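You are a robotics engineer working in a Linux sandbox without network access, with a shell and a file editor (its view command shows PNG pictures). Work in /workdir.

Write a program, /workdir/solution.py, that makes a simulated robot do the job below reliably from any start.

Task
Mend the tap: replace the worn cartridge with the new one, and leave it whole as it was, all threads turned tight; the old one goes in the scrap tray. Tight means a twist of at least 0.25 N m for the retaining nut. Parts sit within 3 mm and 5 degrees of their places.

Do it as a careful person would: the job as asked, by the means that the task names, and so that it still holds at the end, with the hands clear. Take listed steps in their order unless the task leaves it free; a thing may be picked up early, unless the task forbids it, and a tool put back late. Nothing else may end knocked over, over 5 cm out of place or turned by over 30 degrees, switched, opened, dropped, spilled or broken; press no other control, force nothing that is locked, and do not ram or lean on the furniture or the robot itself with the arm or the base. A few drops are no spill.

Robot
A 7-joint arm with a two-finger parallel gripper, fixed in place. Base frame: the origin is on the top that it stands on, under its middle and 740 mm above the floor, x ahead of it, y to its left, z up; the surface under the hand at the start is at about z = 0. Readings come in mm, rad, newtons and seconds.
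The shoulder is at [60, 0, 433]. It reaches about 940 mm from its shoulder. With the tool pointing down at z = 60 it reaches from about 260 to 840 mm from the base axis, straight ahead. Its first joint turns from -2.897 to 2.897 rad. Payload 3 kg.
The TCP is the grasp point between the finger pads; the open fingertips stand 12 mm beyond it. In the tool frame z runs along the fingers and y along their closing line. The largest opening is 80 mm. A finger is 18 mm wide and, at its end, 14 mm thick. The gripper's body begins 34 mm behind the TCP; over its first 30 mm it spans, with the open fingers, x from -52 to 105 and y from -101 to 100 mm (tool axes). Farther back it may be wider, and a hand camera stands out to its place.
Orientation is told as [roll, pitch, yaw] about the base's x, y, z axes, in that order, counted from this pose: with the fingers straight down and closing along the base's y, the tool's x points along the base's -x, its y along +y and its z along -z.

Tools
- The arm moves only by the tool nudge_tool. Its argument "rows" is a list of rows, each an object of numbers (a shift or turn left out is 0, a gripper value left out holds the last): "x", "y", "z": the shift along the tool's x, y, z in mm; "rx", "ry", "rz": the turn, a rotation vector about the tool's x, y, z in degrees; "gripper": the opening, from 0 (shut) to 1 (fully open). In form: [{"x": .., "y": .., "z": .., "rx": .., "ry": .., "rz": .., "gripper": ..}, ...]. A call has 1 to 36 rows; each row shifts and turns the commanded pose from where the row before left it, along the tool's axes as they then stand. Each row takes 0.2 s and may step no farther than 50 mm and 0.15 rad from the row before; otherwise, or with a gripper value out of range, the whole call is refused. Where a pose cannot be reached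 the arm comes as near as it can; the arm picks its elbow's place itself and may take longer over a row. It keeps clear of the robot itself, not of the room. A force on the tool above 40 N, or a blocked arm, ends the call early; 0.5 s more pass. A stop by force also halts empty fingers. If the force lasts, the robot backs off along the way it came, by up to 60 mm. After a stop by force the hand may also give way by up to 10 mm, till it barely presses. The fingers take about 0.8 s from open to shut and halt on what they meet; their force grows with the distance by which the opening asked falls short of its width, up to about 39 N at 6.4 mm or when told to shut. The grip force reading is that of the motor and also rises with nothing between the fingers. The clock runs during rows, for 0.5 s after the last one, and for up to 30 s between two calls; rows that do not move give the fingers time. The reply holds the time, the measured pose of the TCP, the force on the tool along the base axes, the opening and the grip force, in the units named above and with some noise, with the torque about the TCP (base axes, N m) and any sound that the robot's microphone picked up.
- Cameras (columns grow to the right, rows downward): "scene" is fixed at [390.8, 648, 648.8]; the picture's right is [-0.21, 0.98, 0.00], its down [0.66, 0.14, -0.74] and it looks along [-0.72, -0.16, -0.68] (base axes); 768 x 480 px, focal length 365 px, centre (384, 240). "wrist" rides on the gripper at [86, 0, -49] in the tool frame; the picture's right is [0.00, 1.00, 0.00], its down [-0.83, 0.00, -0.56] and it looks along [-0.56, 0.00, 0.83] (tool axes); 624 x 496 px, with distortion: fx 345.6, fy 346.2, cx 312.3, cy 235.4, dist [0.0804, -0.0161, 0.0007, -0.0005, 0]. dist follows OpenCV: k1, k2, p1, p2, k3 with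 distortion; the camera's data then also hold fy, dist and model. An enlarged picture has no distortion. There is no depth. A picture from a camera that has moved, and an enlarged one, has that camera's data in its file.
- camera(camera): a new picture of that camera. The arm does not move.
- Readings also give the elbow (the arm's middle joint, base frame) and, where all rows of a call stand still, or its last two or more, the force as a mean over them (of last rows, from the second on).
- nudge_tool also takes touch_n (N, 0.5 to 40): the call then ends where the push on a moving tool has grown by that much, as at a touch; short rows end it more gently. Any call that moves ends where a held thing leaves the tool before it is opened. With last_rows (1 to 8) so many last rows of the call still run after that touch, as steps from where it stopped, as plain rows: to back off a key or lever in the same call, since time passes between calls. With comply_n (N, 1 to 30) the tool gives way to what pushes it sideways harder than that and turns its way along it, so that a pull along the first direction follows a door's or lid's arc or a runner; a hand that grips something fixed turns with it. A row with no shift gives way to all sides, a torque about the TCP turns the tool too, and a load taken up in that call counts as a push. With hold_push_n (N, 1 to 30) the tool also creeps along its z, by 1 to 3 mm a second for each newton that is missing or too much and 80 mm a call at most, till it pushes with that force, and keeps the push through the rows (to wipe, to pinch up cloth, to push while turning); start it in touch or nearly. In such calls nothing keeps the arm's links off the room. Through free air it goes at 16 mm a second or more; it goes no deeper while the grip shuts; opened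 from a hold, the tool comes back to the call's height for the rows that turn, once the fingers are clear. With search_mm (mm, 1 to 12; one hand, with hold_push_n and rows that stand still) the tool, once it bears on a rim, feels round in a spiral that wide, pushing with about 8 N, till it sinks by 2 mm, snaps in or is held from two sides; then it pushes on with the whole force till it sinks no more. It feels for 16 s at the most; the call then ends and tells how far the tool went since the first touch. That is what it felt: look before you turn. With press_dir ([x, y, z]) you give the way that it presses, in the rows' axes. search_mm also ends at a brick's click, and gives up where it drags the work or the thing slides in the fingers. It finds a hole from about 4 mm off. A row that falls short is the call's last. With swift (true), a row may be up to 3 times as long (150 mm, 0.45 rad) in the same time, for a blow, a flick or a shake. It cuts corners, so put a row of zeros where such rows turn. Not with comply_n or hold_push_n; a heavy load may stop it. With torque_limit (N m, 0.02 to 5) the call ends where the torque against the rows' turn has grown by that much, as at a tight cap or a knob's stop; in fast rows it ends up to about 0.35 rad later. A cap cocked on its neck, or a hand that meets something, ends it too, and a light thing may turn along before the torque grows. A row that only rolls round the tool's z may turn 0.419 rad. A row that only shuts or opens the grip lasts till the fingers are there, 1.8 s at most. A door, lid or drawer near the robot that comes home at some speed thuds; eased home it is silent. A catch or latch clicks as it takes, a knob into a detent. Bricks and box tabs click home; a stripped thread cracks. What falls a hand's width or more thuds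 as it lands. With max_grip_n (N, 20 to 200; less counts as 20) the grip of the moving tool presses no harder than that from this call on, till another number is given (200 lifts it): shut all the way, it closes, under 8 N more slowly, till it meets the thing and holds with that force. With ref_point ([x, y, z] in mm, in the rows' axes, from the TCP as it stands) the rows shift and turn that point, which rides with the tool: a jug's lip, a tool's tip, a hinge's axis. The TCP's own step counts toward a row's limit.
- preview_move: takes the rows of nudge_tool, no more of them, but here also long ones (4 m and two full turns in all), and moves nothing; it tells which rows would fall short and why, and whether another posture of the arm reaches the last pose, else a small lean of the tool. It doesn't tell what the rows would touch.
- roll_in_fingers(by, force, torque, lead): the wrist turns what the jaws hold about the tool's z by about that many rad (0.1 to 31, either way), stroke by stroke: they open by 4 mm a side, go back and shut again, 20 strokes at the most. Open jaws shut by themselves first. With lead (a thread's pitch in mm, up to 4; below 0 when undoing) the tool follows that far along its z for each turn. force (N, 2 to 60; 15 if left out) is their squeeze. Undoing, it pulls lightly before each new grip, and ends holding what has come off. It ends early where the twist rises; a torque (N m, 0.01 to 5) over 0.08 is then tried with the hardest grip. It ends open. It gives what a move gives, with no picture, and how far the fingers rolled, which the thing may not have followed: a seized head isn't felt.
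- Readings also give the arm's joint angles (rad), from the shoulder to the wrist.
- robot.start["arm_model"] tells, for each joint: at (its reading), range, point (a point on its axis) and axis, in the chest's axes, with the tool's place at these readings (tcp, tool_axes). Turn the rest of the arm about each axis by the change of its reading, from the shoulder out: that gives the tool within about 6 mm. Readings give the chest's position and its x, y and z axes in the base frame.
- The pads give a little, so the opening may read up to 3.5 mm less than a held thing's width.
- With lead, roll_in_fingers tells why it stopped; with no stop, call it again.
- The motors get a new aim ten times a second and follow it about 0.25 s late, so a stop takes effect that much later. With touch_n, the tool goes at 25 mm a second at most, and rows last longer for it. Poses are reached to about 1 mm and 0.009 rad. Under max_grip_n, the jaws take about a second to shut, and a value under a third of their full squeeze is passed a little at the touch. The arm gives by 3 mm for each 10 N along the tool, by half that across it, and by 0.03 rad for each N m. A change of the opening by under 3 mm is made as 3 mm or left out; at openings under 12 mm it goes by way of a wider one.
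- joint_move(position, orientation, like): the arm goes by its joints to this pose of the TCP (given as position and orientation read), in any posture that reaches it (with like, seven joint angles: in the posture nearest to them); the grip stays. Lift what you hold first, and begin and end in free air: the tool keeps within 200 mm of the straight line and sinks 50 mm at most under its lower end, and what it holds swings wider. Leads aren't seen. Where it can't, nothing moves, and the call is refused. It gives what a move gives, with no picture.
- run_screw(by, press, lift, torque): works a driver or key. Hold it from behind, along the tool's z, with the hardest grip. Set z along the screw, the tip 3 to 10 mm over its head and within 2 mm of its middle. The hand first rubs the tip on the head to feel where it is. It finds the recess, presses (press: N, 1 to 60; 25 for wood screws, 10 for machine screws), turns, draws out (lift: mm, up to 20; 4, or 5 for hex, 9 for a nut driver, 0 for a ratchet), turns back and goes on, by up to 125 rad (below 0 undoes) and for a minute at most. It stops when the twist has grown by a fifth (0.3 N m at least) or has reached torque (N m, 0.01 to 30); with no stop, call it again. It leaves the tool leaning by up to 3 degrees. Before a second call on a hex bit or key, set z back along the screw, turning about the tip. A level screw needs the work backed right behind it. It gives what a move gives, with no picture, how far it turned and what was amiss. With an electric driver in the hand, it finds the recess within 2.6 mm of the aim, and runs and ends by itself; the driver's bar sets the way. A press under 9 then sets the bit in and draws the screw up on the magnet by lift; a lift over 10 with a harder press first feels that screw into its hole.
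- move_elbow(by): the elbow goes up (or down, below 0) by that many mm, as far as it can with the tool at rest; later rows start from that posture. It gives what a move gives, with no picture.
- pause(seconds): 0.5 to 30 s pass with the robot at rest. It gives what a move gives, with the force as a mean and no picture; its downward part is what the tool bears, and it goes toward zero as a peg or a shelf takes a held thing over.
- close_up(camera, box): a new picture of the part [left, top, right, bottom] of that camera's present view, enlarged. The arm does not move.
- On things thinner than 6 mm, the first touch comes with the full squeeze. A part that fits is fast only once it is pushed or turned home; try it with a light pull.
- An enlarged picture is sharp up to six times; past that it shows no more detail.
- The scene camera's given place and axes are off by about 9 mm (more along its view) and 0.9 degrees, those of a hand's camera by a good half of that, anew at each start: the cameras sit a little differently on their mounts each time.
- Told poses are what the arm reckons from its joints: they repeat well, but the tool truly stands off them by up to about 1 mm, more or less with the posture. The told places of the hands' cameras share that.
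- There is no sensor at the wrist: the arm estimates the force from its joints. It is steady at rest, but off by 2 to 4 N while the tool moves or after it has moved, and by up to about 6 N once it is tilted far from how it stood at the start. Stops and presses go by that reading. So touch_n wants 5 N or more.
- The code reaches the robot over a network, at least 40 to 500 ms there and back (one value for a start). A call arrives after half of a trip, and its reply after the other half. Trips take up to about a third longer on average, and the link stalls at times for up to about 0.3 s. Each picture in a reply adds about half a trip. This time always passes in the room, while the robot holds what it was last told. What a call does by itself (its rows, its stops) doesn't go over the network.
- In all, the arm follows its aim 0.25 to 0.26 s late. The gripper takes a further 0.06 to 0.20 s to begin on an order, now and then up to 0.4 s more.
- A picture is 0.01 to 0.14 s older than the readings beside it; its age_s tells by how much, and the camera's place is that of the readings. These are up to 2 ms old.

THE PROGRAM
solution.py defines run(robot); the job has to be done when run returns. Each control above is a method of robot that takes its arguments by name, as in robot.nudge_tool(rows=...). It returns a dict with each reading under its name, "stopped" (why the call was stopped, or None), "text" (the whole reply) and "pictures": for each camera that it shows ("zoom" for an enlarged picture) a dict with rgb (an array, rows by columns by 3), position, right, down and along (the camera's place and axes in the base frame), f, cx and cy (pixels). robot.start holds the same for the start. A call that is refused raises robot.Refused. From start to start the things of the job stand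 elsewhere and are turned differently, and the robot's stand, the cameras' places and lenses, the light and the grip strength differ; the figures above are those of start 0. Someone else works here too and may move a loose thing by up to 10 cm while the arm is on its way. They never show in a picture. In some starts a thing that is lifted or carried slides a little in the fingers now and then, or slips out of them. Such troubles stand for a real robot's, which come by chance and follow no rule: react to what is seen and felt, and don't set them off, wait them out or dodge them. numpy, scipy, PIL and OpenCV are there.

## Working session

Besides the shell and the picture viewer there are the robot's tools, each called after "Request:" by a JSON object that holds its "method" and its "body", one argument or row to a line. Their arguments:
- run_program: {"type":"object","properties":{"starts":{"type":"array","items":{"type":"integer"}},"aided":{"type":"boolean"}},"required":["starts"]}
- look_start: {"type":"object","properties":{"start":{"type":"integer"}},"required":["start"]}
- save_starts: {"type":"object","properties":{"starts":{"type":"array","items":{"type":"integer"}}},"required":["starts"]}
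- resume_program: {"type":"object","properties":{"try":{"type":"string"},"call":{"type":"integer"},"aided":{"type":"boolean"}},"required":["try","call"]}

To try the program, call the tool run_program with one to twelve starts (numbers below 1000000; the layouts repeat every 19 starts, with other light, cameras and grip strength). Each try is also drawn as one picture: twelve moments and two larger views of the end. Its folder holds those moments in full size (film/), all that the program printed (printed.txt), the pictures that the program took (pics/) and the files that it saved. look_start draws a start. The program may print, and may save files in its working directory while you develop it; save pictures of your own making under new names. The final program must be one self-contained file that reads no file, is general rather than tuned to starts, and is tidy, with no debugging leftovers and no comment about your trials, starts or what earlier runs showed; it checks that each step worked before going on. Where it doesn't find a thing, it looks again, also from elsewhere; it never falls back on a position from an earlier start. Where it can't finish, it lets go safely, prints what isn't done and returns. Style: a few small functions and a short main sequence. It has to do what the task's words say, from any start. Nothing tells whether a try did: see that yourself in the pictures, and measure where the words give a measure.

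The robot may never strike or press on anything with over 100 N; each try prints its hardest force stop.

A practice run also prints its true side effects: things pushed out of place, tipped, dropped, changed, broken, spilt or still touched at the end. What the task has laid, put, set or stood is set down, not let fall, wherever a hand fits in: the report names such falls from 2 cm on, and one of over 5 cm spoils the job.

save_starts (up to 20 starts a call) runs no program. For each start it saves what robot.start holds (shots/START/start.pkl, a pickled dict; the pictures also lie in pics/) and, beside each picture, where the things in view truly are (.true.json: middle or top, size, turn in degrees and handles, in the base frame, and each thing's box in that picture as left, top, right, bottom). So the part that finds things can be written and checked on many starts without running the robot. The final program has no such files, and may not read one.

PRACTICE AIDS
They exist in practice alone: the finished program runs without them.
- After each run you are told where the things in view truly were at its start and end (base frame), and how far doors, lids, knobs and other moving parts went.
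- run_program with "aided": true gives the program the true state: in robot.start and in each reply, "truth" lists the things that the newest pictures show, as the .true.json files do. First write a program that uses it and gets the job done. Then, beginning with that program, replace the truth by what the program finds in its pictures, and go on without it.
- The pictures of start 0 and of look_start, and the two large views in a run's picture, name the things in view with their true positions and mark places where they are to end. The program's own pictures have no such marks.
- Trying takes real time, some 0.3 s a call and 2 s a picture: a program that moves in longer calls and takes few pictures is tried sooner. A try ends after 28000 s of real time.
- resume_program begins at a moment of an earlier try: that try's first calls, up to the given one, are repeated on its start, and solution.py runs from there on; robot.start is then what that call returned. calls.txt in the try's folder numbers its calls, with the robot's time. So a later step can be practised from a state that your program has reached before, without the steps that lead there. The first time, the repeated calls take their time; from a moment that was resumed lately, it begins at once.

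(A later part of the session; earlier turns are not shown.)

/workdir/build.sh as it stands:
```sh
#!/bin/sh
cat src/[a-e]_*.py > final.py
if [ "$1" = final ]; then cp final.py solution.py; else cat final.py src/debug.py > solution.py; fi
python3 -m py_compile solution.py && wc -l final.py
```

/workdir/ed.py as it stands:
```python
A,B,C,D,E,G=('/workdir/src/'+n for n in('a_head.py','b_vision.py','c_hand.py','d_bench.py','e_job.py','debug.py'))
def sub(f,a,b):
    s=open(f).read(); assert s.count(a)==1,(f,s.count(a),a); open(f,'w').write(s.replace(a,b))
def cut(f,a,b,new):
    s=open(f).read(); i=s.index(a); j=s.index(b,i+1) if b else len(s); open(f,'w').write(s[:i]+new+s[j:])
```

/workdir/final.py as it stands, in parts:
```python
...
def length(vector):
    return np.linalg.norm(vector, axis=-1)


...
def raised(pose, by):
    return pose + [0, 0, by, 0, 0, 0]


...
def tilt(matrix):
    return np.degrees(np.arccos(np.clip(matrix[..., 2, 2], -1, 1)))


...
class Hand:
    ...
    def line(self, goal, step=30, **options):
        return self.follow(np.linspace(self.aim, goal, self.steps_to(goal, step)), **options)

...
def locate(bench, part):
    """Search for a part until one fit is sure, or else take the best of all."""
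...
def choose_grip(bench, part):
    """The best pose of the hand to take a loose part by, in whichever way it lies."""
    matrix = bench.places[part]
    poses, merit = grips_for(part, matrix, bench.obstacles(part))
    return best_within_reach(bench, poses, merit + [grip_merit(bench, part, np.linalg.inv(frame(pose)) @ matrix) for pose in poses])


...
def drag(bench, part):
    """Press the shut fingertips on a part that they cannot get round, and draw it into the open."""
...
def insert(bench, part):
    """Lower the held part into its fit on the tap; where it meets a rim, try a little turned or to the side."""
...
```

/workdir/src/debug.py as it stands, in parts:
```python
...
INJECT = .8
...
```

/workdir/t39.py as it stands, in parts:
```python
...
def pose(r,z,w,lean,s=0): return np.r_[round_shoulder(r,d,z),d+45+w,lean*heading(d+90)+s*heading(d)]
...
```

```bash
cd /workdir && cat src/e_job.py
```

```text
# ---------------------------------------------------------------- locating parts

FITS, SURE = 1.5, 2.3       # least agreement of a part where it is expected, and where it is searched for


def close_look(hand, part, matrix):
    return hand.look(carry(matrix, [0, 0, part.height / 2]), 55 if part is LEVER else 45)


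def watch(hand, place, yaw, z=HIGH):
    """Go to where the camera has a place in the middle of its view; the hand leans toward one that is very near or far."""
    yaw = facing(place, yaw)
    over = place[:2] - 40 * heading(yaw)
    radius, direction = np.clip(reach_of(over), 340, 730), direction_of(over)
    pose = posed(round_shoulder(radius, direction, z), direction, np.degrees(np.arctan2(radius - reach_of(over), z)))
    hand.travel(np.r_[pose[:3], yaw, pose[4:]])


def suspects(bench, part):
    """Places where a lost part may be, the likeliest first. The tap's own place stands for its top."""
    last = bench.places[part][:3, 3] * [1, 1, 0]
    yield last if length(last - bench.tap[:3]) > 45 else bench.tap[:3]
    yield from islice(bench.changed_places(part), 5)
    yield bench.tap[:3]
    yield from carry(frame(bench.tap), lathe(np.array([[62, 0]]))[0, :-1:9])
    yield from carry(frame(bench.tray), lattice((-35, 35), (-20, 20), [0]))


def examine(bench, part, place):
    """Look at a place from three sides; gives the score and the frame of the part's best fit there."""
    on_tap, views = length(place - bench.tap[:3]) < 1, []
    yaw = direction_of(place) + 45 if on_tap else facing(place, bearing(bench.tap[:3] - place))
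    for turn in (-70, 0, 70):
        watch(bench.hand, place, yaw + turn, HIGH + 30 * on_tap)
        bench.glance()
        views.append(bench.hand.look(place + [0, 0, part.seat + 25 if on_tap else 20], 60))
    span = range(-21, 22, 3) if on_tap else range(-39, 40, 3) if part is LEVER else range(-30, 31, 3)
    heights = range(part.seat - 5, 171, 5) if on_tap else (1, 9, BLOCK_TOP + 1)
    score, matrix = recognise(views, part, place, lattice(span, span, heights))
    tints = np.hstack([view.sample(view.tints(), carry(matrix, part.body)[None]) for view in views])[0] - bench.tint
    return score * ((is_blue(*tints.T).mean() > .25) == (part is NEW)), matrix


def settled(part, matrix):
    """A part's frame without the small errors that it cannot have at rest."""
    if part is RING and tilt(matrix) > 90:
        matrix = matrix @ frame(posed([0, 0, part.height], 0, 180))
    if tilt(matrix) < 4:
        matrix = frame(posed(matrix[:3, 3], bearing(matrix[:2, 0])))
    errors = carry(matrix, part.skin)[:, 2].min() - np.array([0, TRAY_FLOOR, BLOCK_TOP])
    error = errors[abs(errors).argmin()]
    return along(-error) @ matrix if abs(error) < 3 else matrix


def locate(bench, part):
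    """Search for a part until one fit is sure, or else take the best of all."""
    fits, sure = [(0, None)], SURE - .3 * part.keyed
    for place in suspects(bench, part):
        with suppress(Trouble):
            fits.append(examine(bench, part, place))
        if fits[-1][0] > sure:
            break
    score, matrix = max(fits, key=itemgetter(0))
    if score < sure - .3:
        raise Trouble(f"the {part.name} was not found")
    if not part.keyed:
        matrix = matrix @ frame(posed([0, 0, 0], bearing((np.linalg.inv(matrix) @ bench.places[part])[:2, 0])))
    bench.places[part] = settled(part, matrix)
    bench.lost.remove(part)


def height_over_seat(bench, part):
    """How far over its seat a part stands; infinite if it does not stand on the tap's axis."""
    matrix = bench.places[part]
    on_axis = length(matrix[:2, 3] - bench.tap[:2]) < 4 and tilt(matrix) < 7
    return matrix[2, 3] - part.seat if on_axis else np.inf


def check_home(bench, part, tolerance):
    """Look at a part from two sides, to see that it stands within a tolerance of its seat."""
    home, views = bench.home(part), []
    for turn in sorted((-15, 105), key=lambda turn: abs(turn - 45 - wrist_turn(bench.hand.aim))):
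        bench.hand.travel(over_tap(bench, HIGH, turn))
        views.append(close_look(bench.hand, part, home))
    score, matrix = fit(views, part, home, home, [1, 1, 4, 3 * part.keyed, 0, 0])
    bench.places[part] = matrix
    if score < FITS - .3 or abs(height_over_seat(bench, part)) > tolerance or abs(wrap(pose_of(matrix) - bench.tap)[3]) > 4.3:
        raise Trouble(f"the {part.name} is not home")


def find_tray(bench):
    for turn in (45, 135, -45, 0, 90, 180):
        watch(bench.hand, bench.tray, direction_of(bench.tray) + turn, 300)
        if bench.glance():
            return
    raise Trouble("the scrap tray was not found")


def in_tray(bench, part):
    middle = carry(np.linalg.inv(frame(bench.tray)) @ bench.places[part], [0, 0, part.height / 2])
    return (abs(middle) < [60, 40, 36]).all()


# ---------------------------------------------------------------- choosing grips and places

LEANS = np.arange(-30, 56)


def setting(part, held):
    """The best lean of the hand to set a held part down, and its cost: 0 if the part then stands upright."""
    hands = frame(posed([0, 0, 0], 0 * LEANS, LEANS))
    parts = hands @ held
    cost = np.min([abs(tilt(parts) - rest) * (4 if rest == 90 else part.height / 18) + rest / 1.5 for rest in (0, 90, 180)], 0)
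    cost += 100 * abs(parts[:, 2, 0]) * (part is LEVER) + abs(LEANS) / 50
    cost += 500 * (lowest(hands, hand_boxes(part)) < carry(parts, part.skin[::3])[..., 2].min(1) - 1)
    return LEANS[cost.argmin()], cost.min()


def bringing(part, held, spot, yaws):
    """The hand's pose with some yaw (or with each) that brings a held part down on a spot."""
    poses = posed([0, 0, 0], yaws, setting(part, held)[0])
    parts = frame(poses) @ held
    poses[..., :3] = spot - parts[..., :3, 3]
    poses[..., 2] = spot[2] - carry(parts, part.skin)[..., 2].min(-1)
    return poses


def over_tap(bench, z, turn=45):
    return posed([*bench.tap[:2], z], direction_of(bench.tap) + turn)


def mounting_yaw(bench, part, held):
    """The hand's yaw when it puts a held part on the tap, turned as it was."""
    if part is NUT:
        return direction_of(bench.tap) + 135
    yaw = bench.tap[3] - bearing(held[:2, 0])
    return yaw if part.keyed else facing(bench.tap, yaw)


def fits_for_tap(bench, part, held, spare=0):
    """Whether a part lies so in the hand that it can go on the tap; the camera has to see the lever's handle."""
    turn = abs(wrist_turn(posed(bench.tap[:3], mounting_yaw(bench, part, held)))) + spare
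    in_range = turn < 165 and held[0, 0] < -.6 if part is LEVER else turn < 146
    return in_range and tilt(held) < 12 and -2.5 < -held[2, 3] - part.grip < 7


def grip_merit(bench, part, held):
    """What a way of holding a part is worth: one that fits for the tap is best, else one to stand it upright."""
    if not fits_for_tap(bench, part, held, spare=6):
        return -setting(part, held)[1]
    turn = wrist_turn(posed(bench.tap[:3], bench.tap[3] - bearing(held[:2, 0])))
    askew = min(abs(bearing(-held[:2, 0])), 45) if part.keyed else abs(turn) / 8 * (part is not NUT)
    return 80 - 3 * tilt(held) - askew / 3 - setting(part, held)[1]


def grips_for(part, matrix, points):
    """The poses of the hand that get round a part among some points, and how well each does."""
    boxes, ground = hand_boxes(part), carry(matrix, part.skin)[:, 2].min()
    turns, leans, backs = lattice(range(0, 360, 10), (-5, 5, *range(-180, 180, 10)), (0, 4, 8, 12)).T
    grips = frame(posed([0, 0, part.grip - 8], turns, leans)) @ along(backs)
    able = (tilt(matrix @ grips) < 60) & (lowest(matrix @ grips, boxes) > ground)
    poses, own = pose_of(matrix @ grips[able]), room(part.skin, grips[able], boxes)
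    eases = ease(points[points[:, 2] > ground + 1.5], poses, boxes)
    merit, able = eases + 8 * own - length(poses[:, 4:]) / 5 - backs[able] ** 2 / 10, (own > 0) & (eases > 0)
    return poses[able], merit[able]


def best_within_reach(bench, poses, merit):
    """The best of some poses that the arm gets to, and that it has not been to in vain; or None."""
    for _ in range(min(len(merit), 30)):
        bench.tried.append(poses[np.argmax(merit - 45 * bench.doubt(poses))])
        if bench.hand.can_reach(bench.tried[-1]):
            return bench.tried[-1]
    return None


def choose_grip(bench, part):
    """The best pose of the hand to take a loose part by, in whichever way it lies."""
    matrix = bench.places[part]
    poses, merit = grips_for(part, matrix, bench.obstacles(part))
    return best_within_reach(bench, poses, merit + [grip_merit(bench, part, np.linalg.inv(frame(pose)) @ matrix) for pose in poses])


def choose_drag(bench, part):
    """A pose with the shut fingertips on a part's top, and the shortest free way to where it can be gripped."""
    matrix, points = bench.places[part], bench.obstacles(part)
    skin, body = carry(matrix, part.skin), carry(matrix, part.body)
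    top, points = np.r_[(body.min(0) + body.max(0))[:2] / 2, body[:, 2].max()], points[points[:, 2] > skin[:, 2].min() + 1.5]
    poses = backed(posed(top, *lattice(range(0, 360, 15), range(-30, 31, 10)).T), 12)
    poses = poses[ease(np.vstack([points, skin[skin[:, 2] > top[2] + 4]]), poses, hand_boxes()) > -2]
    for far, angle in product((24, 40, 64, 96, 136), range(0, 360, 15) if len(poses) else ()):
        way = np.linspace(12, far, 12)[:, None] * np.r_[heading(angle), 0, 0, 0, 0]
        free = KDTree(points[:, :2]).query(skin[:, :2] + way[:, None, :2])[0].min() > 3
        if free and read_off(bench.edge, top + way[-1, :3]) > 60 and len(grips_for(part, frame(way[-3]) @ matrix, points)[0]):
            eases = np.minimum(*(ease(points, poses + shift, hand_boxes()) for shift in way[5::6]))
            pose = best_within_reach(bench, poses[eases > -2], (eases - length(poses[:, 4:]) / 2)[eases > -2])
            if pose is not None:
                return within_range(pose), way[-1]
    raise Trouble(f"the hand cannot get at the {part.name}")


def laden_boxes(part, held):
    """The hand's boxes and one round its part; the lever gets room to topple over its handle."""
    (back, right, bottom), (front, left, _) = (bound(carry(held, part.skin), 0) for bound in (np.min, np.max))
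    return np.vstack([hand_boxes(part), [back - 60 * (part is LEVER), front, 0, max(left, -right), bottom]])


def choose_spot(bench, part, spots):
    """One of the first of some spots, and a yaw, where the hand can set its part down and take it again with ease."""
    held, points, yaws = bench.hand.held, bench.obstacles(part), np.arange(0, 360, 15)
    poses, boxes = bringing(part, held, np.zeros(3), yaws), laden_boxes(part, held)
    ends = frame(poses) @ held
    lying = abs(tilt(ends[0]) - 90) < 45
    regrips = posed([0, 0, part.grip], bearing(-ends[:, :2, 2]) if lying else yaws, -30 * (tilt(ends[0]) > 45))
    best, choice = -np.inf, None
    for rank, spot in enumerate(spots):
        shift = np.r_[spot, 0, 0, 0]
        eases = np.minimum(ease(points, poses + shift, boxes), ease(points, regrips + shift, boxes) + 5)
        merit = eases.max() - rank / 10 - 10 * sum(length(spot[:2] - tried[:2]) < 50 for tried in bench.tried)
        if eases.max() > 0 and merit > best and bench.hand.can_reach(poses[eases.argmax()] + shift):
            best, choice = merit, (spot, yaws[eases.argmax()])
        if best > 19 - rank / 10:
            break
    if choice is None:
        raise Trouble(f"there is no room for the {part.name}")
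    return choice


# ---------------------------------------------------------------- taking and putting down

def hover(hand, part, matrix, grip):
    """Open the fingers and bring them before a grip, just clear of the part."""
    pose = backed(grip, carry(np.linalg.inv(frame(grip)) @ matrix, part.skin)[:, 2].max() + 25)
    hand.fingers(2 * part.radius + 16)
    hand.travel(pose)
    hand.reach(within_range(pose))


def grasp(hand, part, matrix, grip):
    """Go in round a part with this frame, and shut the fingers."""
    grip = within_range(grip)
    if hand.line(backed(grip, 3), touch_n=10):
        raise Trouble(f"the hand met something by the {part.name}")
    hand.line(grip, touch_n=10)
    hand.shut(part)
    hand.held = np.linalg.inv(hand.frame) @ matrix
    hand.held[1, 3] = 0
    hand.high = 180 + part.grip if tilt(hand.frame) + tilt(matrix) < 10 else HIGH


def fit_in_hand(view, hand, part, held):
    """How well a held part fits as far as the picture reaches, and its frame in the hand. It may have slid or rolled."""
    pivot = hand.frame @ frame(posed([0, 0, 0], 0, np.degrees(np.arctan2(held[0, 2], held[2, 2]))))
    still, slid = [1, .3, 1, part.keyed, .3, 1], [4, .5, 7, 4 * part.keyed, .5, 5]
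    fits = [fit([view], part, hand.frame @ held, pivot, spread) for spread in (still, slid)]
    if part.keyed:
        fits += [fit([view], part, best_roll([view], part, matrix, .25, range(-24, 25))[1], pivot, still) for _, matrix in fits]
    best = max(fits, key=itemgetter(0))
    score, matrix = best if best[0] > fits[0][0] + .12 else fits[0]
    shown = np.mean(agreement(view, part, matrix[None], .2) != 0)
    return score / max(shown, .4), np.linalg.inv(hand.frame) @ matrix


def measure(hand, part):
    """See how the held part lies in the fingers now; tells whether the picture shows it.

    One picture tells the distance poorly, so a small shift along the camera's view is not believed.
    """
    view = close_look(hand, part, hand.frame @ hand.held)
    for swing in (0, 15, -15, 30, -30):
        score, held = fit_in_hand(view, hand, part, frame(posed([0, 0, 0], 0, swing)) @ hand.held)
        if score > FITS + .2 + abs(swing) / 50:
            shift = (held @ np.linalg.inv(hand.held))[0, 3]
            held[:3, 3] -= shift * (abs(shift) < 2) * CAMERA_PLACE / CAMERA_PLACE[0]
            hand.held = held
            return True
    return False


def draw_back(hand, **options):
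    """Go back along the fingers, then up; tells whether something held the hand back."""
    stopped = hand.aim[2] < hand.high - 3 and hand.line(backed(hand.aim, min(60, hand.high - hand.aim[2])), 15, **options)
    if not stopped:
        hand.clear()
    return stopped


def let_go(hand):
    hand.release()
    draw_back(hand)


def drag(bench, part):
    """Press the shut fingertips on a part that they cannot get round, and draw it into the open."""
    hand, (pose, way) = bench.hand, choose_drag(bench, part)
    hand.fingers(0)
    hand.travel(backed(pose, 40))
    hand.reach(backed(pose, 40))
    if not hand.line(backed(pose, 8), touch_n=8):
        hand.line(backed(pose, -9), 1.5, touch_n=6)
        hand.rise(-2.5)
        hand.line(hand.aim + way, 4, touch_n=20)
    draw_back(hand)


def pick_up(bench, part):
    """Lift a loose part, if it still is where it was last seen."""
    hand, matrix, grip = bench.hand, bench.places[part], choose_grip(bench, part)
    if grip is None:
        drag(bench, part)
        raise Trouble(f"the {part.name} had to be drawn into the open")
    hover(hand, part, matrix, grip)
    score, seen = fit([close_look(hand, part, matrix)], part, matrix, frame(posed(matrix[:3, 3])), [3, 3, 0, 4 * part.keyed, 0, 0])
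    if score < FITS + .2:
        raise Trouble(f"the {part.name} has been moved")
    grasp(hand, part, seen, pose_of(seen @ np.linalg.inv(matrix) @ frame(grip)))
    if draw_back(hand):
        raise Trouble(f"the {part.name} is caught")


def set_down(bench, part, spots, tolerance=3):
    """Set the held part down on one of some spots, if it meets the ground there within a tolerance."""
    hand = bench.hand
    hand.clear()
    measure(hand, part)
    spot, yaw = choose_spot(bench, part, spots)
    hand.travel(bringing(part, hand.held, spot, yaw))
    bench.glance()
    measure(hand, part)
    goal = within_range(bringing(part, hand.held, spot, yaw))
    bench.tried.append(goal)
    if ease(bench.obstacles(part), goal[None], laden_boxes(part, hand.held))[0] < -4:
        raise Trouble(f"something has come in the way of the {part.name}")
    hand.reach(raised(goal, 80))
    touched = hand.line(raised(goal, 9), touch_n=8) or hand.line(raised(goal, -6 - tolerance), 1.2, touch_n=5)
    if not touched or hand.pose[2] - goal[2] > tolerance + tilt(hand.frame) / 10:
        raise Trouble(f"the {part.name} did not meet the ground where it should")
    bench.places[part] = settled(part, hand.frame @ hand.held)
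    if tilt(bench.places[part]) > 0 or tolerance > 3:
        bench.lost.add(part)
    let_go(hand)


def park(bench, part, tolerance=3):
    set_down(bench, part, bench.free_spots(part), tolerance)


# ---------------------------------------------------------------- working on the tap

def bite(bench, height, turn):
    """Take a new grip on the nut, which stands so high over its seat."""
    hand, pose = bench.hand, over_tap(bench, NUT.seat + NUT.grip + height, turn)
    hand.load = None
    hand.fingers(hand.gap + 12)
    hand.roll(pose[3] - hand.aim[3])
    hand.line(pose)
    hand.shut(NUT)


def unscrew(bench, height):
    """Turn the nut off by half turns, until a light pull lifts it."""
    hand = bench.hand
    for _ in range(15):
        if hand.roll(180):
            raise Trouble("the nut does not turn")
        height = min(height + .75, NUT.proud)
        if height > NUT.proud - .7:
            top = hand.aim.copy()
            if not hand.rise(8, 1, touch_n=8):
                return
            hand.line(top)
        bite(bench, height, -45)
    raise Trouble("the nut does not come off")


def screw_on(bench):
    """Turn the nut down by half turns, until it twice running stands against a twist of 0.4 N m."""
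    hand, turned, stood = bench.hand, 0, False
    for _ in range(16):
        bite(bench, max(NUT.proud - turned / 240, 0) + .5, 135)
        before = hand.pose[3]
        stopped = hand.roll(-180, 22 if turned < 1100 else 4, torque_limit=.4)
        turned += before - hand.pose[3]
        if stood and stopped and before - hand.pose[3] < 30:
            return
        stood = stopped
    raise Trouble("the nut does not get tight")


def take_off(bench, part):
    hand, matrix = bench.hand, bench.places[part]
    grip = over_tap(bench, matrix[2, 3] + part.grip, -45 if part is NUT else 45)
    if part is LEVER:
        grip[3] = facing(grip, bearing(-matrix[:2, 0]))
    hover(hand, part, matrix, grip)
    grasp(hand, part, matrix, grip)
    if part is NUT:
        unscrew(bench, height_over_seat(bench, part))
    elif hand.rise(14, 2.5):
        raise Trouble(f"the {part.name} does not come off")
    hand.clear()


def insert(bench, part):
    """Lower the held part into its fit on the tap; where it meets a rim, try a little turned or to the side."""
    hand, rest = bench.hand, part.seat + part.proud

    def pose_at(x, y, z, turn=0):
        yaw = mounting_yaw(bench, part, hand.held) + turn * part.keyed
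        return within_range(bringing(part, hand.held, bench.tap[:3] + [x, y, z], yaw))

    def check_grip():
        if not (measure(hand, part) and fits_for_tap(bench, part, hand.held)):
            raise Trouble(f"the {part.name} does not lie right in the fingers")

    check_grip()
    hand.travel(pose_at(0, 0, 180))
    check_grip()
    hand.reach(pose_at(0, 0, 175))
    for attempt in range(13):
        (x, y), turn = attempt ** .5 / 2 * heading(137.5 * attempt), (0, -2, 2)[attempt % 3]
        hand.line(pose_at(x, y, part.entry + 12, turn), touch_n=8)
        check_grip()
        hand.line(pose_at(x, y, part.entry + 7, turn), 2.5, touch_n=8)
        hand.line(pose_at(x, y, part.entry + 3, turn), 2, touch_n=8)
        hand.line(pose_at(x, y, rest - 5, turn), 1.3, touch_n=7)
        short = (hand.frame @ hand.held)[2, 3] - rest
        if short < 2.5:
            return
        hand.rise(part.entry + 12 - rest - short, 5)
    raise Trouble(f"the {part.name} does not go in")


def press_home(hand, part):
    """Press the dome or the lever down with the fingertips; tells whether it clicked."""
    hand.rise(part.seat + part.height + 26 - hand.aim[2])
    hand.fingers(30 if part is DOME else 0)
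    hand.rise(-8)
    if not hand.rise(-20, 1, touch_n=27):
        raise Trouble(f"the fingertips missed the {part.name}")
    return "snap" in hand.heard


# ---------------------------------------------------------------- the job

def scrap(bench, part):
    """Stand the held part in the scrap tray."""
    find_tray(bench)
    set_down(bench, part, carry(frame(bench.tray), lattice((0, -25, 25), (0, -10, 10), [TRAY_FLOOR])))
    find_tray(bench)
    if not in_tray(bench, part):
        raise Trouble("the scrap tray has been moved")


def refit(bench, part):
    """Put the held part back on the tap, make it fast and see that it is home."""
    bench.hand.heard = ""
    insert(bench, part)
    if part is NUT:
        screw_on(bench)
    bench.places[part] = bench.home(part)
    bench.hand.release()
    silent = part in (DOME, LEVER) and not press_home(bench.hand, part)
    check_home(bench, part, .7 if silent else 2)


def recover(bench, part):
    """Empty the hand after a trouble: a part that it still holds is set down, unless it is fast on the tap."""
    hand = bench.hand
    for tolerance in (3, 3, 10, 60, 60):
        if hand.load:
            hand.load = None
            hand.fingers(0)
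            hand.load = hand.gap if hand.gap > 4 else None
            bench.places[part] = frame(posed([*hand.pose[:2], 0]))
        with suppress(Trouble):
            if hand.load and not draw_back(hand, touch_n=14):
                return park(bench, part, tolerance)
            break
    bench.lost.add(part)
    let_go(hand)


def do(bench, step, part):
    """Take a part from wherever it is and do a step with it, starting afresh after a trouble."""
    bench.tried.clear()
    for _ in range(16):
        if part in bench.lost:
            locate(bench, part)
        try:
            (take_off if height_over_seat(bench, part) < 10 else pick_up)(bench, part)
            return step(bench, part)
        except Trouble as error:
            trouble = error
            print(f"Trying again, as {trouble}.")
            recover(bench, part)
    if not (step is scrap and in_tray(bench, part)):
        raise trouble


def run(robot):
    steps = [(park, LEVER), (park, DOME), (park, RING), (park, NUT), (scrap, WORN),
             (refit, NEW), (refit, NUT), (refit, RING), (refit, DOME), (refit, LEVER)]
    try:
        bench = Bench(Hand(robot))
        while steps:
            do(bench, *steps[0])
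            del steps[0]
        bench.hand.rise(80)
    except Trouble as trouble:
        print(f"Stopped, as {trouble}. Not done:", ", ".join(f"{step.__name__} the {part.name}" for step, part in steps))
```

```bash
cd /workdir && cp -r src tmp/src_v5 && cat > tmp/e1.py <<'EOF'
import sys; sys.path.insert(0,'/workdir')
from ed import *
sub(E,'''    touched = hand.line(raised(goal, 9), touch_n=8) or hand.line(raised(goal, -6 - tolerance), 1.2, touch_n=5)
    if not touched or hand.pose[2] - goal[2] > tolerance + tilt(hand.frame) / 10:
''','''    slack = tolerance + tilt(hand.frame) / 10
    touched = hand.line(raised(goal, 9), touch_n=8) or hand.line(raised(goal, -2 * slack - 3), 1.2, touch_n=5)
    if not touched or hand.pose[2] - goal[2] > slack:
''')
sub(E,'''def height_over_seat(bench, part):''','''def locate_neighbours(bench, part):
    """Look again for the loose parts that were last seen beside a part."""
    for other, matrix in bench.places.items():
        if other is not part and height_over_seat(bench, other) > 10 and length((matrix - bench.places[part])[:2, 3]) < 130:
            bench.lost.add(other)
            locate(bench, other)


def height_over_seat(bench, part):''')
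sub(E,'''    if grip is None:
        drag(bench, part)
''','''    if grip is None:
        locate_neighbours(bench, part)
        grip = choose_grip(bench, part)
    if grip is None:
        drag(bench, part)
''')
EOF
python3 tmp/e1.py && cat src/debug.py && cat t28.py && cat lg lq lz
```

```text
# ================================================================ development wrapper (not in the final file)
import pickle, time, traceback, builtins, inspect, os
np.set_printoptions(precision=2, suppress=True, linewidth=200)
_log = open("log.txt", "w")
_state = dict(n=0, t=0, depth=0, truth={})
def _L(*a):
    builtins.print("%6.1f" % _state["t"], " " * _state["depth"], *a, file=_log, flush=True)
    if a and isinstance(a[0], str) and a[0].startswith(("Trying", "Stopped", "INJECT")): builtins.print(int(_state["t"]), *a)
print = _L
def _short(v):
    if isinstance(v, Part): return v.name
    if isinstance(v, View): return "pic%d" % v.picture.get("n", -1)
    if isinstance(v, np.ndarray): return ("M" + str(pose_of(v, 0)) if v.shape == (4, 4) else str(v)) if v.size <= 16 else "arr"
    if isinstance(v, (tuple, list)): return "(" + ", ".join(_short(x) for x in v[:6]) + ")"
    if isinstance(v, float): return "%.2f" % v
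    return str(v) if isinstance(v, (int, str, bool, type(None), np.bool_)) else "_"
class _Proxy:
    def __init__(s, robot): s.r, s.start, s.Refused = robot, robot.start, robot.Refused
    def __getattr__(s, name):
        def call(**kw):
            r = getattr(s.r, name)(**kw); _state["n"] += 1; _state["t"] = r.get("time_s", _state["t"])
            if "position" in r: _state["last"] = r
            if _state["t"] - _state.get("t_do", 0) > 800: raise RuntimeError("step takes too long")
            if name == "close_up":
                P = r["pictures"]["zoom"]; P["n"] = _state["n"]; last = _state.get("last", s.start)
                rec = dict(P, rgb=cv2.imencode(".jpg", P["rgb"], [cv2.IMWRITE_JPEG_QUALITY, 97, cv2.IMWRITE_JPEG_SAMPLING_FACTOR, cv2.IMWRITE_JPEG_SAMPLING_FACTOR_444])[1], tcp=last["position"], ori=last["orientation"], gap=last["finger_gap"], truth=r.get("truth"),
                           mount=_state["hand"].mount, aim=_state["hand"].aim, stack=[f.function for f in inspect.stack()[1:6]], part=_state.get("part"))
                pickle.dump(rec, open("p%d.pkl" % _state["n"], "wb"))
                tr = [t for t in r.get("truth") or [] if "centre" in t and "leaflet" not in t["name"] and _state["truth"].get(t["name"]) != t]
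                _state["truth"].update({t["name"]: t for t in tr})
                _L("#%d pic" % _state["n"], *["| %s %s y%d t%d z%s" % (t["name"].split()[-1], t["centre"], t["yaw"], t["tilt"], t["foot_top_z"][0]) for t in tr])
            elif name == "preview_move": _L("#%d preview" % _state["n"], str(r.get("would fall short", "ok"))[:90])
            else:
                o = {k: v for k, v in kw.items() if k != "rows"}
                extra = {k[:25]: str(v)[:90] for k, v in r.items() if k not in ('mean force', 'text', 'time_s', 'position', 'orientation', 'ft_force', 'torque', 'finger_gap', 'gripper_force', 'joint angles', 'elbow', 'chest position', 'chest axes', 'pictures', 'truth', 'stopped', 'arm_model', "joints allow a turn about the tool's z of") and not k.startswith("stop")}
                j = r["joint angles"]; M = np.eye(4); M[:3, :3] = Rotation.from_euler("xyz", r["orientation"]).as_matrix(); M[:3, 3] = r["position"]
                _L("#%d %s%d" % (_state["n"], name[:6], len(kw.get("rows", []))), o or "", pose_of(M, np.degrees(j[0] + j[2] - j[6])).round(1), "F", r["ft_force"], "Tz", r["torque"][2], "gap", r["finger_gap"], "q3 %.1f e%d" % (j[2], (np.array(r["elbow"]) - SHOULDER)[:2] @ heading(direction_of(np.array(r["position"])) + 90)), (r["stopped"] or "")[:110], extra or "")
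            return r
        return call
def _trace(owner, name):
    f = getattr(owner, name) if owner else globals()[name]
    def g(*a, **k):
        for x in a:
            if isinstance(x, Part): _state["part"] = x.name
        quiet = name in ("fit", "find_dots", "recognise", "choose_grip", "choose_spot", "choose_drag", "glance", "measure", "settled")
        if name == "fit" and _state.get("rec"): return f(*a, **k)
        if name == "recognise": _state["rec"] = 1
        t0 = time.process_time()
        head = name + "(" + ", ".join(x for x in map(_short, a[:3] if name in ("fit", "recognise") else a) if x != "_") + ")"
        if not quiet: _L(">", head)
        _state["depth"] += 1
        try: r = f(*a, **k)
        finally:
            _state["depth"] -= 1
            if name == "recognise": _state["rec"] = 0
        if quiet or r is not None: _L("<", head if quiet else name, "=", _short(r), *([_short(_state["hand"].held)] if name == "measure" else [_short(a[0].tray)] if name == "glance" else []), *(["cpu %.0f" % (time.process_time() - t0)] if quiet and time.process_time() - t0 > 2 else []))
        return r
    setattr(owner, name, g) if owner else globals().__setitem__(name, g)
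for _n, _f in list(globals().items()):
    if inspect.isfunction(_f) and not _n.startswith("_") and _n != "print" and (_n in ("fit", "find_dots", "recognise", "settled") or (_f.__code__.co_varnames[:1] in (("hand",), ("bench",)) and _n not in ("close_look", "look_round", "park", "refit", "scrap", "suspects", "over_tap", "mounting_yaw", "fits_for_tap", "height_over_seat", "in_tray", "grip_merit", "fit_in_hand", "best_within_reach"))): _trace(None, _n)
for _n in ("glance",): _trace(Bench, _n)
INJECT = .8
_rng = np.random.default_rng()
_do, _follow = do, Hand.follow
def do(bench, step, part):
    _state["t_do"] = _state["t"]
    _state["bench"], _state["rho"] = bench, (_rng.uniform(3, 200) if _rng.random() < INJECT else None)
    return _do(bench, step, part)
def _follow2(s, path, **o):
    rho = _state.get("rho")
    if rho and s.load and not o and path[:, 2].min() > 170:
        fine = np.vstack([np.linspace(a, b, 8)[:-1] for a, b in zip(path, path[1:])] + [path[-1]])
        side = length(fine[:, :2] - _state["bench"].tap[:2]) > rho
        if (side != side[0]).any():
            k = int(np.argmax(side != side[0])); _state["rho"] = None
            way = np.vstack([path[:k // 7 + 1], fine[k], fine[min(k + 3, len(fine) - 1)]])
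            rows = rows_along(kept_off(way)); rows[-1]["gripper"] = min((s.load + 16) / 80, 1)
            s.robot.nudge_tool(rows=rows[-36:] + [{"x": 0}])
            print("INJECT", _state.get("part"), carry(np.linalg.inv(frame(_state["bench"].tap)), fine[k, :3]).round())
            s.read(s.robot.nudge_tool(rows=[{"gripper": 0}])); s.aim = s.pose.copy()
            raise Trouble("a part slipped out of the fingers")
    return _follow(s, path, **o)
Hand.follow = _follow2
_init = Hand.__init__
def _init2(s, robot): _state["hand"] = s; _init(s, robot)
Hand.__init__ = _init2
_run = run
def run(robot):
    try: _run(_Proxy(robot)); builtins.print("returned")
    except Exception as e:
        _L(traceback.format_exc()); builtins.print("FAILED", repr(e), _state.get("part"))
from t26 import *
from scipy.spatial import cKDTree
R=RUNS+sorted(os.path.basename(r) for r in glob.glob('runs/026*'))
def rest(part,kind,xy,yaw,rng):
    if kind=='up': M=frame(posed([0,0,0],yaw))
    elif kind=='down': M=frame(posed([0,0,0],yaw,176 if part is LEVER else 180))
    else:
        sg=rng.choice([-1,1]); roll=(90*sg-10*sg) if part is LEVER else rng.uniform(-120,120)+180
        M=frame(posed([0,0,0],yaw,90 if kind=='side' else 119))@frame(posed([0,0,0],roll))
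    M[:3,3]=np.r_[xy-M[:2,2]*part.height/2,-carry(M,part.skin)[:,2].min()]
    return M
CASES=[(LEVER,'up'),(LEVER,'down'),(LEVER,'side'),(LEVER,'119'),(DOME,'up'),(DOME,'down'),(DOME,'side'),(RING,'up'),(NUT,'up'),(NUT,'down'),(NUT,'side'),(NEW,'up'),(NEW,'side'),(NEW,'side')]
def job(i):
    rng=np.random.default_rng(i); run=R[rng.integers(len(R))]; b=bench_of(run); part,kind=CASES[i%len(CASES)]
    for p in PARTS[:min(PARTS.index(part),4)]:
        b.hand.held=along(-p.grip)@frame(posed([0,0,0],180)); spot,yaw=choose_spot(b,p,b.free_spots(p)); b.places[p]=frame(posed(spot,yaw+180))
    if part is NEW: b.places.pop(WORN,None)
    P=b.obstacles(part); tree=cKDTree(P[:,:2])
    while 1:
        xy=b.tap[:2]+rng.uniform(45,240)*heading(rng.uniform(0,360)); M=rest(part,kind,xy,rng.uniform(0,360),rng)
        loc=carry(np.linalg.inv(frame(b.tap)),np.r_[xy,0]); g=30 if abs(loc[0])<50 and abs(loc[1])<63 else 0
        if (abs(carry(np.linalg.inv(frame(b.tray)),np.r_[xy,0]))[:2]<[70,50]).all(): g=4
        if loc[0]>200 or reach_of(xy)<170 or (abs(xy-[-27,47])<180).all(): continue
        M[2,3]+=g; S=carry(M,part.skin); Q=P[P[:,2]>g+1]
        if cKDTree(Q[:,:2]).query(S[:,:2])[0].min()>4: break
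    b.places[part]=M; out='%d %s %s %s d%d g%d r%d:'%(i,run[9:],part.name[-5:],kind,length(xy-b.tap[:2]),g,reach_of(xy)); t0=time.time()
    try:
        for k in range(9):
            b.tried.clear(); gr=choose_grip(b,part)
            if gr is None:
                p,w=choose_drag(b,part)
                if p is None: raise Trouble('no drag')
                M=b.places[part].copy(); u=w[:2]/length(w); ax=M[:2,2]
                if kind=='side' and part is not LEVER:
                    al=(w[:2]@ax)*ax; ac=w[:2]-al; k=min(1,32/max(length(ac),1e-3)); M[:2,3]+=k*(al+ac/2)
                else: M[:3,3]+=w[:3]
                out+=' drag L%d w%d/%d'%(tilt(frame(p)),bearing(w),length(w)); b.places[part]=M
                loc=carry(np.linalg.inv(frame(b.tap))@M,[0,0,part.height/2])
                if g==30 and (abs(loc[0])>55 or abs(loc[1])>68): M[:2,3]+=25*u; M[2,3]-=30; g=0
                continue
            h=b.hand.held=np.linalg.inv(frame(gr))@b.places[part]
            out+=' grip L%d a%d'%(tilt(frame(gr)),tilt(h))
            if fits_for_tap(b,part,h): return 'OK '+out+' %.0fs'%(time.time()-t0)
            spot,yaw=choose_spot(b,part,b.free_spots(part)); M=frame(bringing(part,h,spot,yaw))@h; t=tilt(M); out+=' put t%d d%d'%(t,length(spot-b.tap[:3]))
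            if t<45: M=frame(posed(spot,pose_of(M)[3]))
            elif t<135:
                M[:3,:3]=Rotation.from_rotvec(np.cross([0,0,1],M[:3,2])/np.sin(np.radians(t))*(90-t),degrees=True).as_matrix()@M[:3,:3]; M[2,3]-=carry(M,part.skin)[:,2].min()
            b.places[part]=M
        return 'LOOP '+out
    except Trouble as e: return 'FAIL '+out+' '+str(e)[:14]
if __name__=='__main__':
    from multiprocessing import Pool
    I=[int(a) for a in sys.argv[1:]] or range(140)
    with Pool(2) as p: print('\n'.join(p.map(job,I,1)))
#!/bin/sh
# lg RUN FROM_T TO_T [width]
awk -v a=$2 -v b=$3 '$1+0>=a && $1+0<=b' runs/$1/log.txt | sed 's/stopped in row/STOP/; s/the force on the tool changed by as much as was asked.*/touch/; s/; the commanded pose.*//; s/  */ /g; s/retaining //g; s/limiter //g' | cut -c1-${4:-200}
#!/bin/sh
# lq RUN FROM TO : condensed log
./lg $1 $2 $3 260 | grep -v "glance\|> watch\|pic$\|move_e0\|< examine\|draw_back\|let_go\|> recover\|> hover\|> grasp\|settled\|> set_down\|> locate" | awk '!(/nudge/ && !/STOP|heard|out of/)' | sed 's/ q3 [-0-9.]*//; s/ Tz [-0-9.]*//; s/Trying again, as/!!/; s/(pic[0-9]*, pic[0-9]*, \(pic[0-9]*\))/\1/; s/, M\[[^]]*\]) = / = /; s/{.touch_n.: \([0-9]*\)}/t\1/' | cut -c1-${4:-170}
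#!/bin/sh
./lg $1 $2 $3 400 | grep "INJECT\|choose_spot\|choose_drag\|choose_grip\|Trying\|< settled\|< measure\|touch_n\|< examine" | sed "s/Trying again, as/!!/; s/< //; s/, M\[[^]]*\]) =/ =/; s/, arr//; s/{'touch_n': \([0-9]*\)}/t\1/; s/ Tz [-0-9.]*//; s/ q3 [-0-9.]*//; s/nudge_//" | cut -c1-${4:-130}
```

```bash
cd /workdir && sed -i 's/^INJECT = .8/INJECT = 0/' src/debug.py && ./build.sh final && cp solution.py tmp/final_v2.py && python3 -m pyflakes solution.py 2>&1 | head; grep -c "INJECT\|pickle" solution.py
```

```text
1338 final.py
python3.13: No module named pyflakes
0
```

Request:
{"method": "run_program", "body": {
  "starts": [104,105,106,107,108,109,110,111,112,113,114,115]
}}

```text
start 104: the program ran to its end; ended at 957 s after 555 calls; force stops 0; side effects: none; picture: runs/038_start104/film.png
truly, at the start (base frame, mm): new cartridge middle [689.0, 513.0, 37.0], turned 20.0 degrees; cover dome middle [371.0, 209.0, 126.0], turned 45.0 degrees; mixer lever middle [392.0, 188.0, 167.0], turned 45.0 degrees; scrap tray top [440.0, 451.0, 4.0], turned -107.0 degrees; scrap tray middle [440.0, 451.0, 14.0], turned -107.0 degrees; tap leaflet middle [131.0, 475.0, 133.0], turned 45.0 degrees
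truly, at the end (base frame, mm): cover dome middle [371.0, 209.0, 126.0], turned 45.0 degrees; mixer lever middle [392.0, 188.0, 167.0], turned 45.0 degrees; worn cartridge middle [442.0, 451.0, 41.0], turned 60.0 degrees; scrap tray top [440.0, 451.0, 4.0], turned -107.0 degrees; scrap tray middle [440.0, 451.0, 14.0], turned -107.0 degrees; tap leaflet middle [131.0, 475.0, 133.0], turned 45.0 degrees
Trying again, as the dome did not meet the ground where it should.
Trying again, as the worn cartridge did not meet the ground where it should.
Trying again, as the new cartridge does not lie right in the fingers.
Trying again, as the new cartridge does not lie right in the fingers.
Trying again, as the retaining nut has been moved.

start 105: the program ran to its end; ended at 812 s after 453 calls; force stops 2, the hardest at 40 N; side effects: none; picture: runs/038_start105/film.png
truly, at the start (base frame, mm): new cartridge middle [293.0, -473.0, 37.0], turned 16.0 degrees; cover dome middle [209.0, -300.0, 126.0], turned -45.0 degrees; mixer lever middle [188.0, -321.0, 167.0], turned -45.0 degrees; scrap tray top [475.0, -407.0, 4.0], turned -129.0 degrees
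truly, at the end (base frame, mm): cover dome middle [209.0, -300.0, 126.0], turned -40.0 degrees; mixer lever middle [188.0, -321.0, 167.0], turned -44.0 degrees; worn cartridge middle [475.0, -408.0, 41.0], turned -71.0 degrees; scrap tray top [475.0, -407.0, 4.0], turned -129.0 degrees; tap leaflet middle [474.0, -109.0, 133.0], turned -50.0 degrees; scrap tray middle [475.0, -407.0, 14.0], turned -129.0 degrees
Trying again, as a part slipped out of the fingers.
Trying again, as the limiter ring has been moved.

start 106: the program ran to its end; ended at 692 s after 411 calls; force stops 0; side effects: none; picture: runs/038_start106/film.png
truly, at the start (base frame, mm): new cartridge middle [556.0, 563.0, 37.0], turned -137.0 degrees; cover dome middle [335.0, 245.0, 126.0], turned 45.0 degrees; mixer lever middle [356.0, 223.0, 167.0], turned 45.0 degrees; scrap tray top [457.0, 439.0, 4.0], turned 57.0 degrees
truly, at the end (base frame, mm): cover dome middle [335.0, 245.0, 126.0], turned 45.0 degrees; mixer lever middle [356.0, 223.0, 167.0], turned 45.0 degrees; worn cartridge middle [459.0, 440.0, 41.0], turned 94.0 degrees; scrap tray top [458.0, 439.0, 4.0], turned 57.0 degrees; scrap tray middle [458.0, 439.0, 14.0], turned 57.0 degrees; tap leaflet middle [175.0, 545.0, 133.0], turned 46.0 degrees

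start 107: the program ran to its end; ended at 608 s after 378 calls; force stops 2, the hardest at 40 N; side effects: none; picture: runs/038_start107/film.png
truly, at the start (base frame, mm): new cartridge middle [659.0, 259.0, 37.0], turned -52.0 degrees; cover dome middle [406.0, 103.0, 126.0], turned 45.0 degrees; mixer lever middle [427.0, 82.0, 167.0], turned 45.0 degrees; scrap tray top [409.0, 283.0, 4.0], turned 11.0 degrees
truly, at the end (base frame, mm): cover dome middle [406.0, 103.0, 126.0], turned 45.0 degrees; mixer lever middle [427.0, 82.0, 167.0], turned 45.0 degrees; worn cartridge middle [410.0, 283.0, 41.0], turned 74.0 degrees; scrap tray top [409.0, 283.0, 4.0], turned 11.0 degrees; scrap tray middle [409.0, 283.0, 14.0], turned 11.0 degrees

start 108: the program ran to its end; ended at 710 s after 411 calls; force stops 0; side effects: none; picture: runs/038_start108/film.png
truly, at the start (base frame, mm): new cartridge middle [592.0, 601.0, 37.0], turned -127.0 degrees; cover dome middle [335.0, 245.0, 126.0], turned 45.0 degrees; mixer lever middle [356.0, 223.0, 167.0], turned 45.0 degrees; scrap tray top [526.0, 399.0, 4.0], turned -99.0 degrees
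truly, at the end (base frame, mm): cover dome middle [335.0, 245.0, 126.0], turned 45.0 degrees; mixer lever middle [357.0, 224.0, 167.0], turned 46.0 degrees; worn cartridge middle [525.0, 399.0, 41.0], turned -42.0 degrees; scrap tray top [526.0, 399.0, 4.0], turned -99.0 degrees; tap leaflet middle [206.0, 518.0, 133.0], turned 45.0 degrees; scrap tray middle [526.0, 399.0, 14.0], turned -99.0 degrees
Trying again, as the new cartridge does not lie right in the fingers.

start 109: the program ran to its end; ended at 673 s after 396 calls; force stops 1, the hardest at 40 N; side effects: none; picture: runs/038_start109/film.png
truly, at the start (base frame, mm): new cartridge middle [377.0, 404.0, 37.0], turned -35.0 degrees; cover dome middle [370.0, 139.0, 126.0], turned 45.0 degrees; mixer lever middle [392.0, 117.0, 167.0], turned 45.0 degrees; scrap tray top [539.0, 234.0, 4.0], turned -68.0 degrees
truly, at the end (base frame, mm): cover dome middle [370.0, 139.0, 126.0], turned 45.0 degrees; mixer lever middle [392.0, 117.0, 167.0], turned 45.0 degrees; worn cartridge middle [540.0, 234.0, 41.0], turned -9.0 degrees; scrap tray top [539.0, 234.0, 4.0], turned -68.0 degrees; scrap tray middle [539.0, 234.0, 14.0], turned -68.0 degrees; tap leaflet middle [216.0, 466.0, 133.0], turned 45.0 degrees

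start 110: the program ran to its end; ended at 806 s after 457 calls; force stops 0; side effects: none; picture: runs/038_start110/film.png
truly, at the start (base frame, mm): new cartridge middle [48.0, 361.0, 37.0], turned -103.0 degrees; cover dome middle [301.0, 604.0, 126.0], turned -135.0 degrees; mixer lever middle [280.0, 625.0, 167.0], turned -135.0 degrees; scrap tray top [197.0, 444.0, 4.0], turned 145.0 degrees; tap leaflet middle [479.0, 269.0, 133.0], turned -139.0 degrees; scrap tray middle [197.0, 444.0, 14.0], turned 145.0 degrees
truly, at the end (base frame, mm): cover dome middle [301.0, 604.0, 126.0], turned -135.0 degrees; mixer lever middle [279.0, 625.0, 167.0], turned -133.0 degrees; worn cartridge middle [199.0, 446.0, 41.0], turned 157.0 degrees; scrap tray top [197.0, 444.0, 4.0], turned 145.0 degrees; scrap tray middle [197.0, 444.0, 14.0], turned 145.0 degrees
Trying again, as the limiter ring has been moved.

start 111: the program ran to its end; ended at 658 s after 396 calls; force stops 1, the hardest at 40 N; side effects: none; picture: runs/038_start111/film.png
truly, at the start (base frame, mm): new cartridge middle [812.0, -105.0, 37.0], turned -30.0 degrees; cover dome middle [410.0, -114.0, 126.0], turned 0.0 degrees; mixer lever middle [410.0, -144.0, 167.0], turned 0.0 degrees; scrap tray top [621.0, -20.0, 4.0], turned -154.0 degrees; scrap tray middle [621.0, -20.0, 14.0], turned -154.0 degrees; tap leaflet middle [617.0, 240.0, 133.0], turned 8.0 degrees
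truly, at the end (base frame, mm): cover dome middle [410.0, -114.0, 126.0], turned 0.0 degrees; mixer lever middle [410.0, -144.0, 167.0], turned 0.0 degrees; worn cartridge middle [623.0, -20.0, 41.0], turned 79.0 degrees; scrap tray top [621.0, -20.0, 4.0], turned -154.0 degrees; scrap tray middle [621.0, -20.0, 14.0], turned -154.0 degrees

start 112: the program ran to its end; ended at 670 s after 432 calls; force stops 1, the hardest at 40 N; side effects: none; picture: runs/038_start112/film.png
truly, at the start (base frame, mm): new cartridge middle [270.0, 493.0, 37.0], turned -136.0 degrees; cover dome middle [214.0, 360.0, 126.0], turned 90.0 degrees; mixer lever middle [244.0, 360.0, 167.0], turned 90.0 degrees; scrap tray top [116.0, 509.0, 4.0], turned 76.0 degrees
truly, at the end (base frame, mm): cover dome middle [214.0, 360.0, 126.0], turned 84.0 degrees; mixer lever middle [244.0, 360.0, 167.0], turned 89.0 degrees; worn cartridge middle [117.0, 510.0, 41.0], turned 128.0 degrees; scrap tray top [116.0, 509.0, 4.0], turned 76.0 degrees; scrap tray middle [116.0, 509.0, 14.0], turned 76.0 degrees; tap leaflet middle [-128.0, 434.0, 133.0], turned 90.0 degrees
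Trying again, as a part slipped out of the fingers.

start 113: the program ran to its end; ended at 756 s after 383 calls; force stops 0; side effects: none; picture: runs/038_start113/film.png
truly, at the start (base frame, mm): new cartridge middle [237.0, 260.0, 37.0], turned -41.0 degrees; cover dome middle [372.0, 533.0, 126.0], turned -135.0 degrees; mixer lever middle [351.0, 554.0, 167.0], turned -135.0 degrees; scrap tray top [373.0, 360.0, 4.0], turned -79.0 degrees; tap leaflet middle [489.0, 131.0, 133.0], turned -139.0 degrees; scrap tray middle [373.0, 360.0, 14.0], turned -79.0 degrees
truly, at the end (base frame, mm): cover dome middle [372.0, 533.0, 126.0], turned -135.0 degrees; mixer lever middle [351.0, 554.0, 167.0], turned -135.0 degrees; worn cartridge middle [374.0, 363.0, 41.0], turned 120.0 degrees; scrap tray top [373.0, 360.0, 4.0], turned -79.0 degrees; scrap tray middle [373.0, 360.0, 14.0], turned -79.0 degrees

start 114: the program ran to its end; ended at 909 s after 486 calls; force stops 2, the hardest at 40 N; side effects: none; picture: runs/038_start114/film.png
truly, at the start (base frame, mm): new cartridge middle [-4.0, 545.0, 37.0], turned 126.0 degrees; cover dome middle [114.0, 360.0, 126.0], turned 90.0 degrees; mixer lever middle [144.0, 360.0, 167.0], turned 90.0 degrees; scrap tray top [80.0, 736.0, 4.0], turned -31.0 degrees; tap leaflet middle [-213.0, 575.0, 133.0], turned 105.0 degrees
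truly, at the end (base frame, mm): cover dome middle [114.0, 360.0, 126.0], turned 94.0 degrees; mixer lever middle [144.0, 361.0, 167.0], turned 92.0 degrees; worn cartridge middle [75.0, 727.0, 41.0], turned 24.0 degrees; scrap tray top [80.0, 736.0, 4.0], turned -31.0 degrees
Trying again, as the nut does not turn.
Trying again, as the limiter ring has been moved.

start 115: the program ran to its end; ended at 637 s after 392 calls; force stops 0; side effects: none; picture: runs/038_start115/film.png
truly, at the start (base frame, mm): new cartridge middle [629.0, 501.0, 37.0], turned -31.0 degrees; cover dome middle [406.0, 174.0, 126.0], turned 45.0 degrees; mixer lever middle [427.0, 153.0, 167.0], turned 45.0 degrees; scrap tray top [585.0, 315.0, 4.0], turned -97.0 degrees; tap leaflet middle [199.0, 409.0, 133.0], turned 28.0 degrees; scrap tray middle [585.0, 315.0, 14.0], turned -97.0 degrees
truly, at the end (base frame, mm): cover dome middle [406.0, 174.0, 126.0], turned 45.0 degrees; mixer lever middle [427.0, 153.0, 167.0], turned 45.0 degrees; worn cartridge middle [584.0, 315.0, 41.0], turned -27.0 degrees; scrap tray top [585.0, 315.0, 4.0], turned -97.0 degrees; tap leaflet middle [199.0, 409.0, 133.0], turned 28.0 degrees; scrap tray middle [585.0, 315.0, 14.0], turned -97.0 degrees
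```

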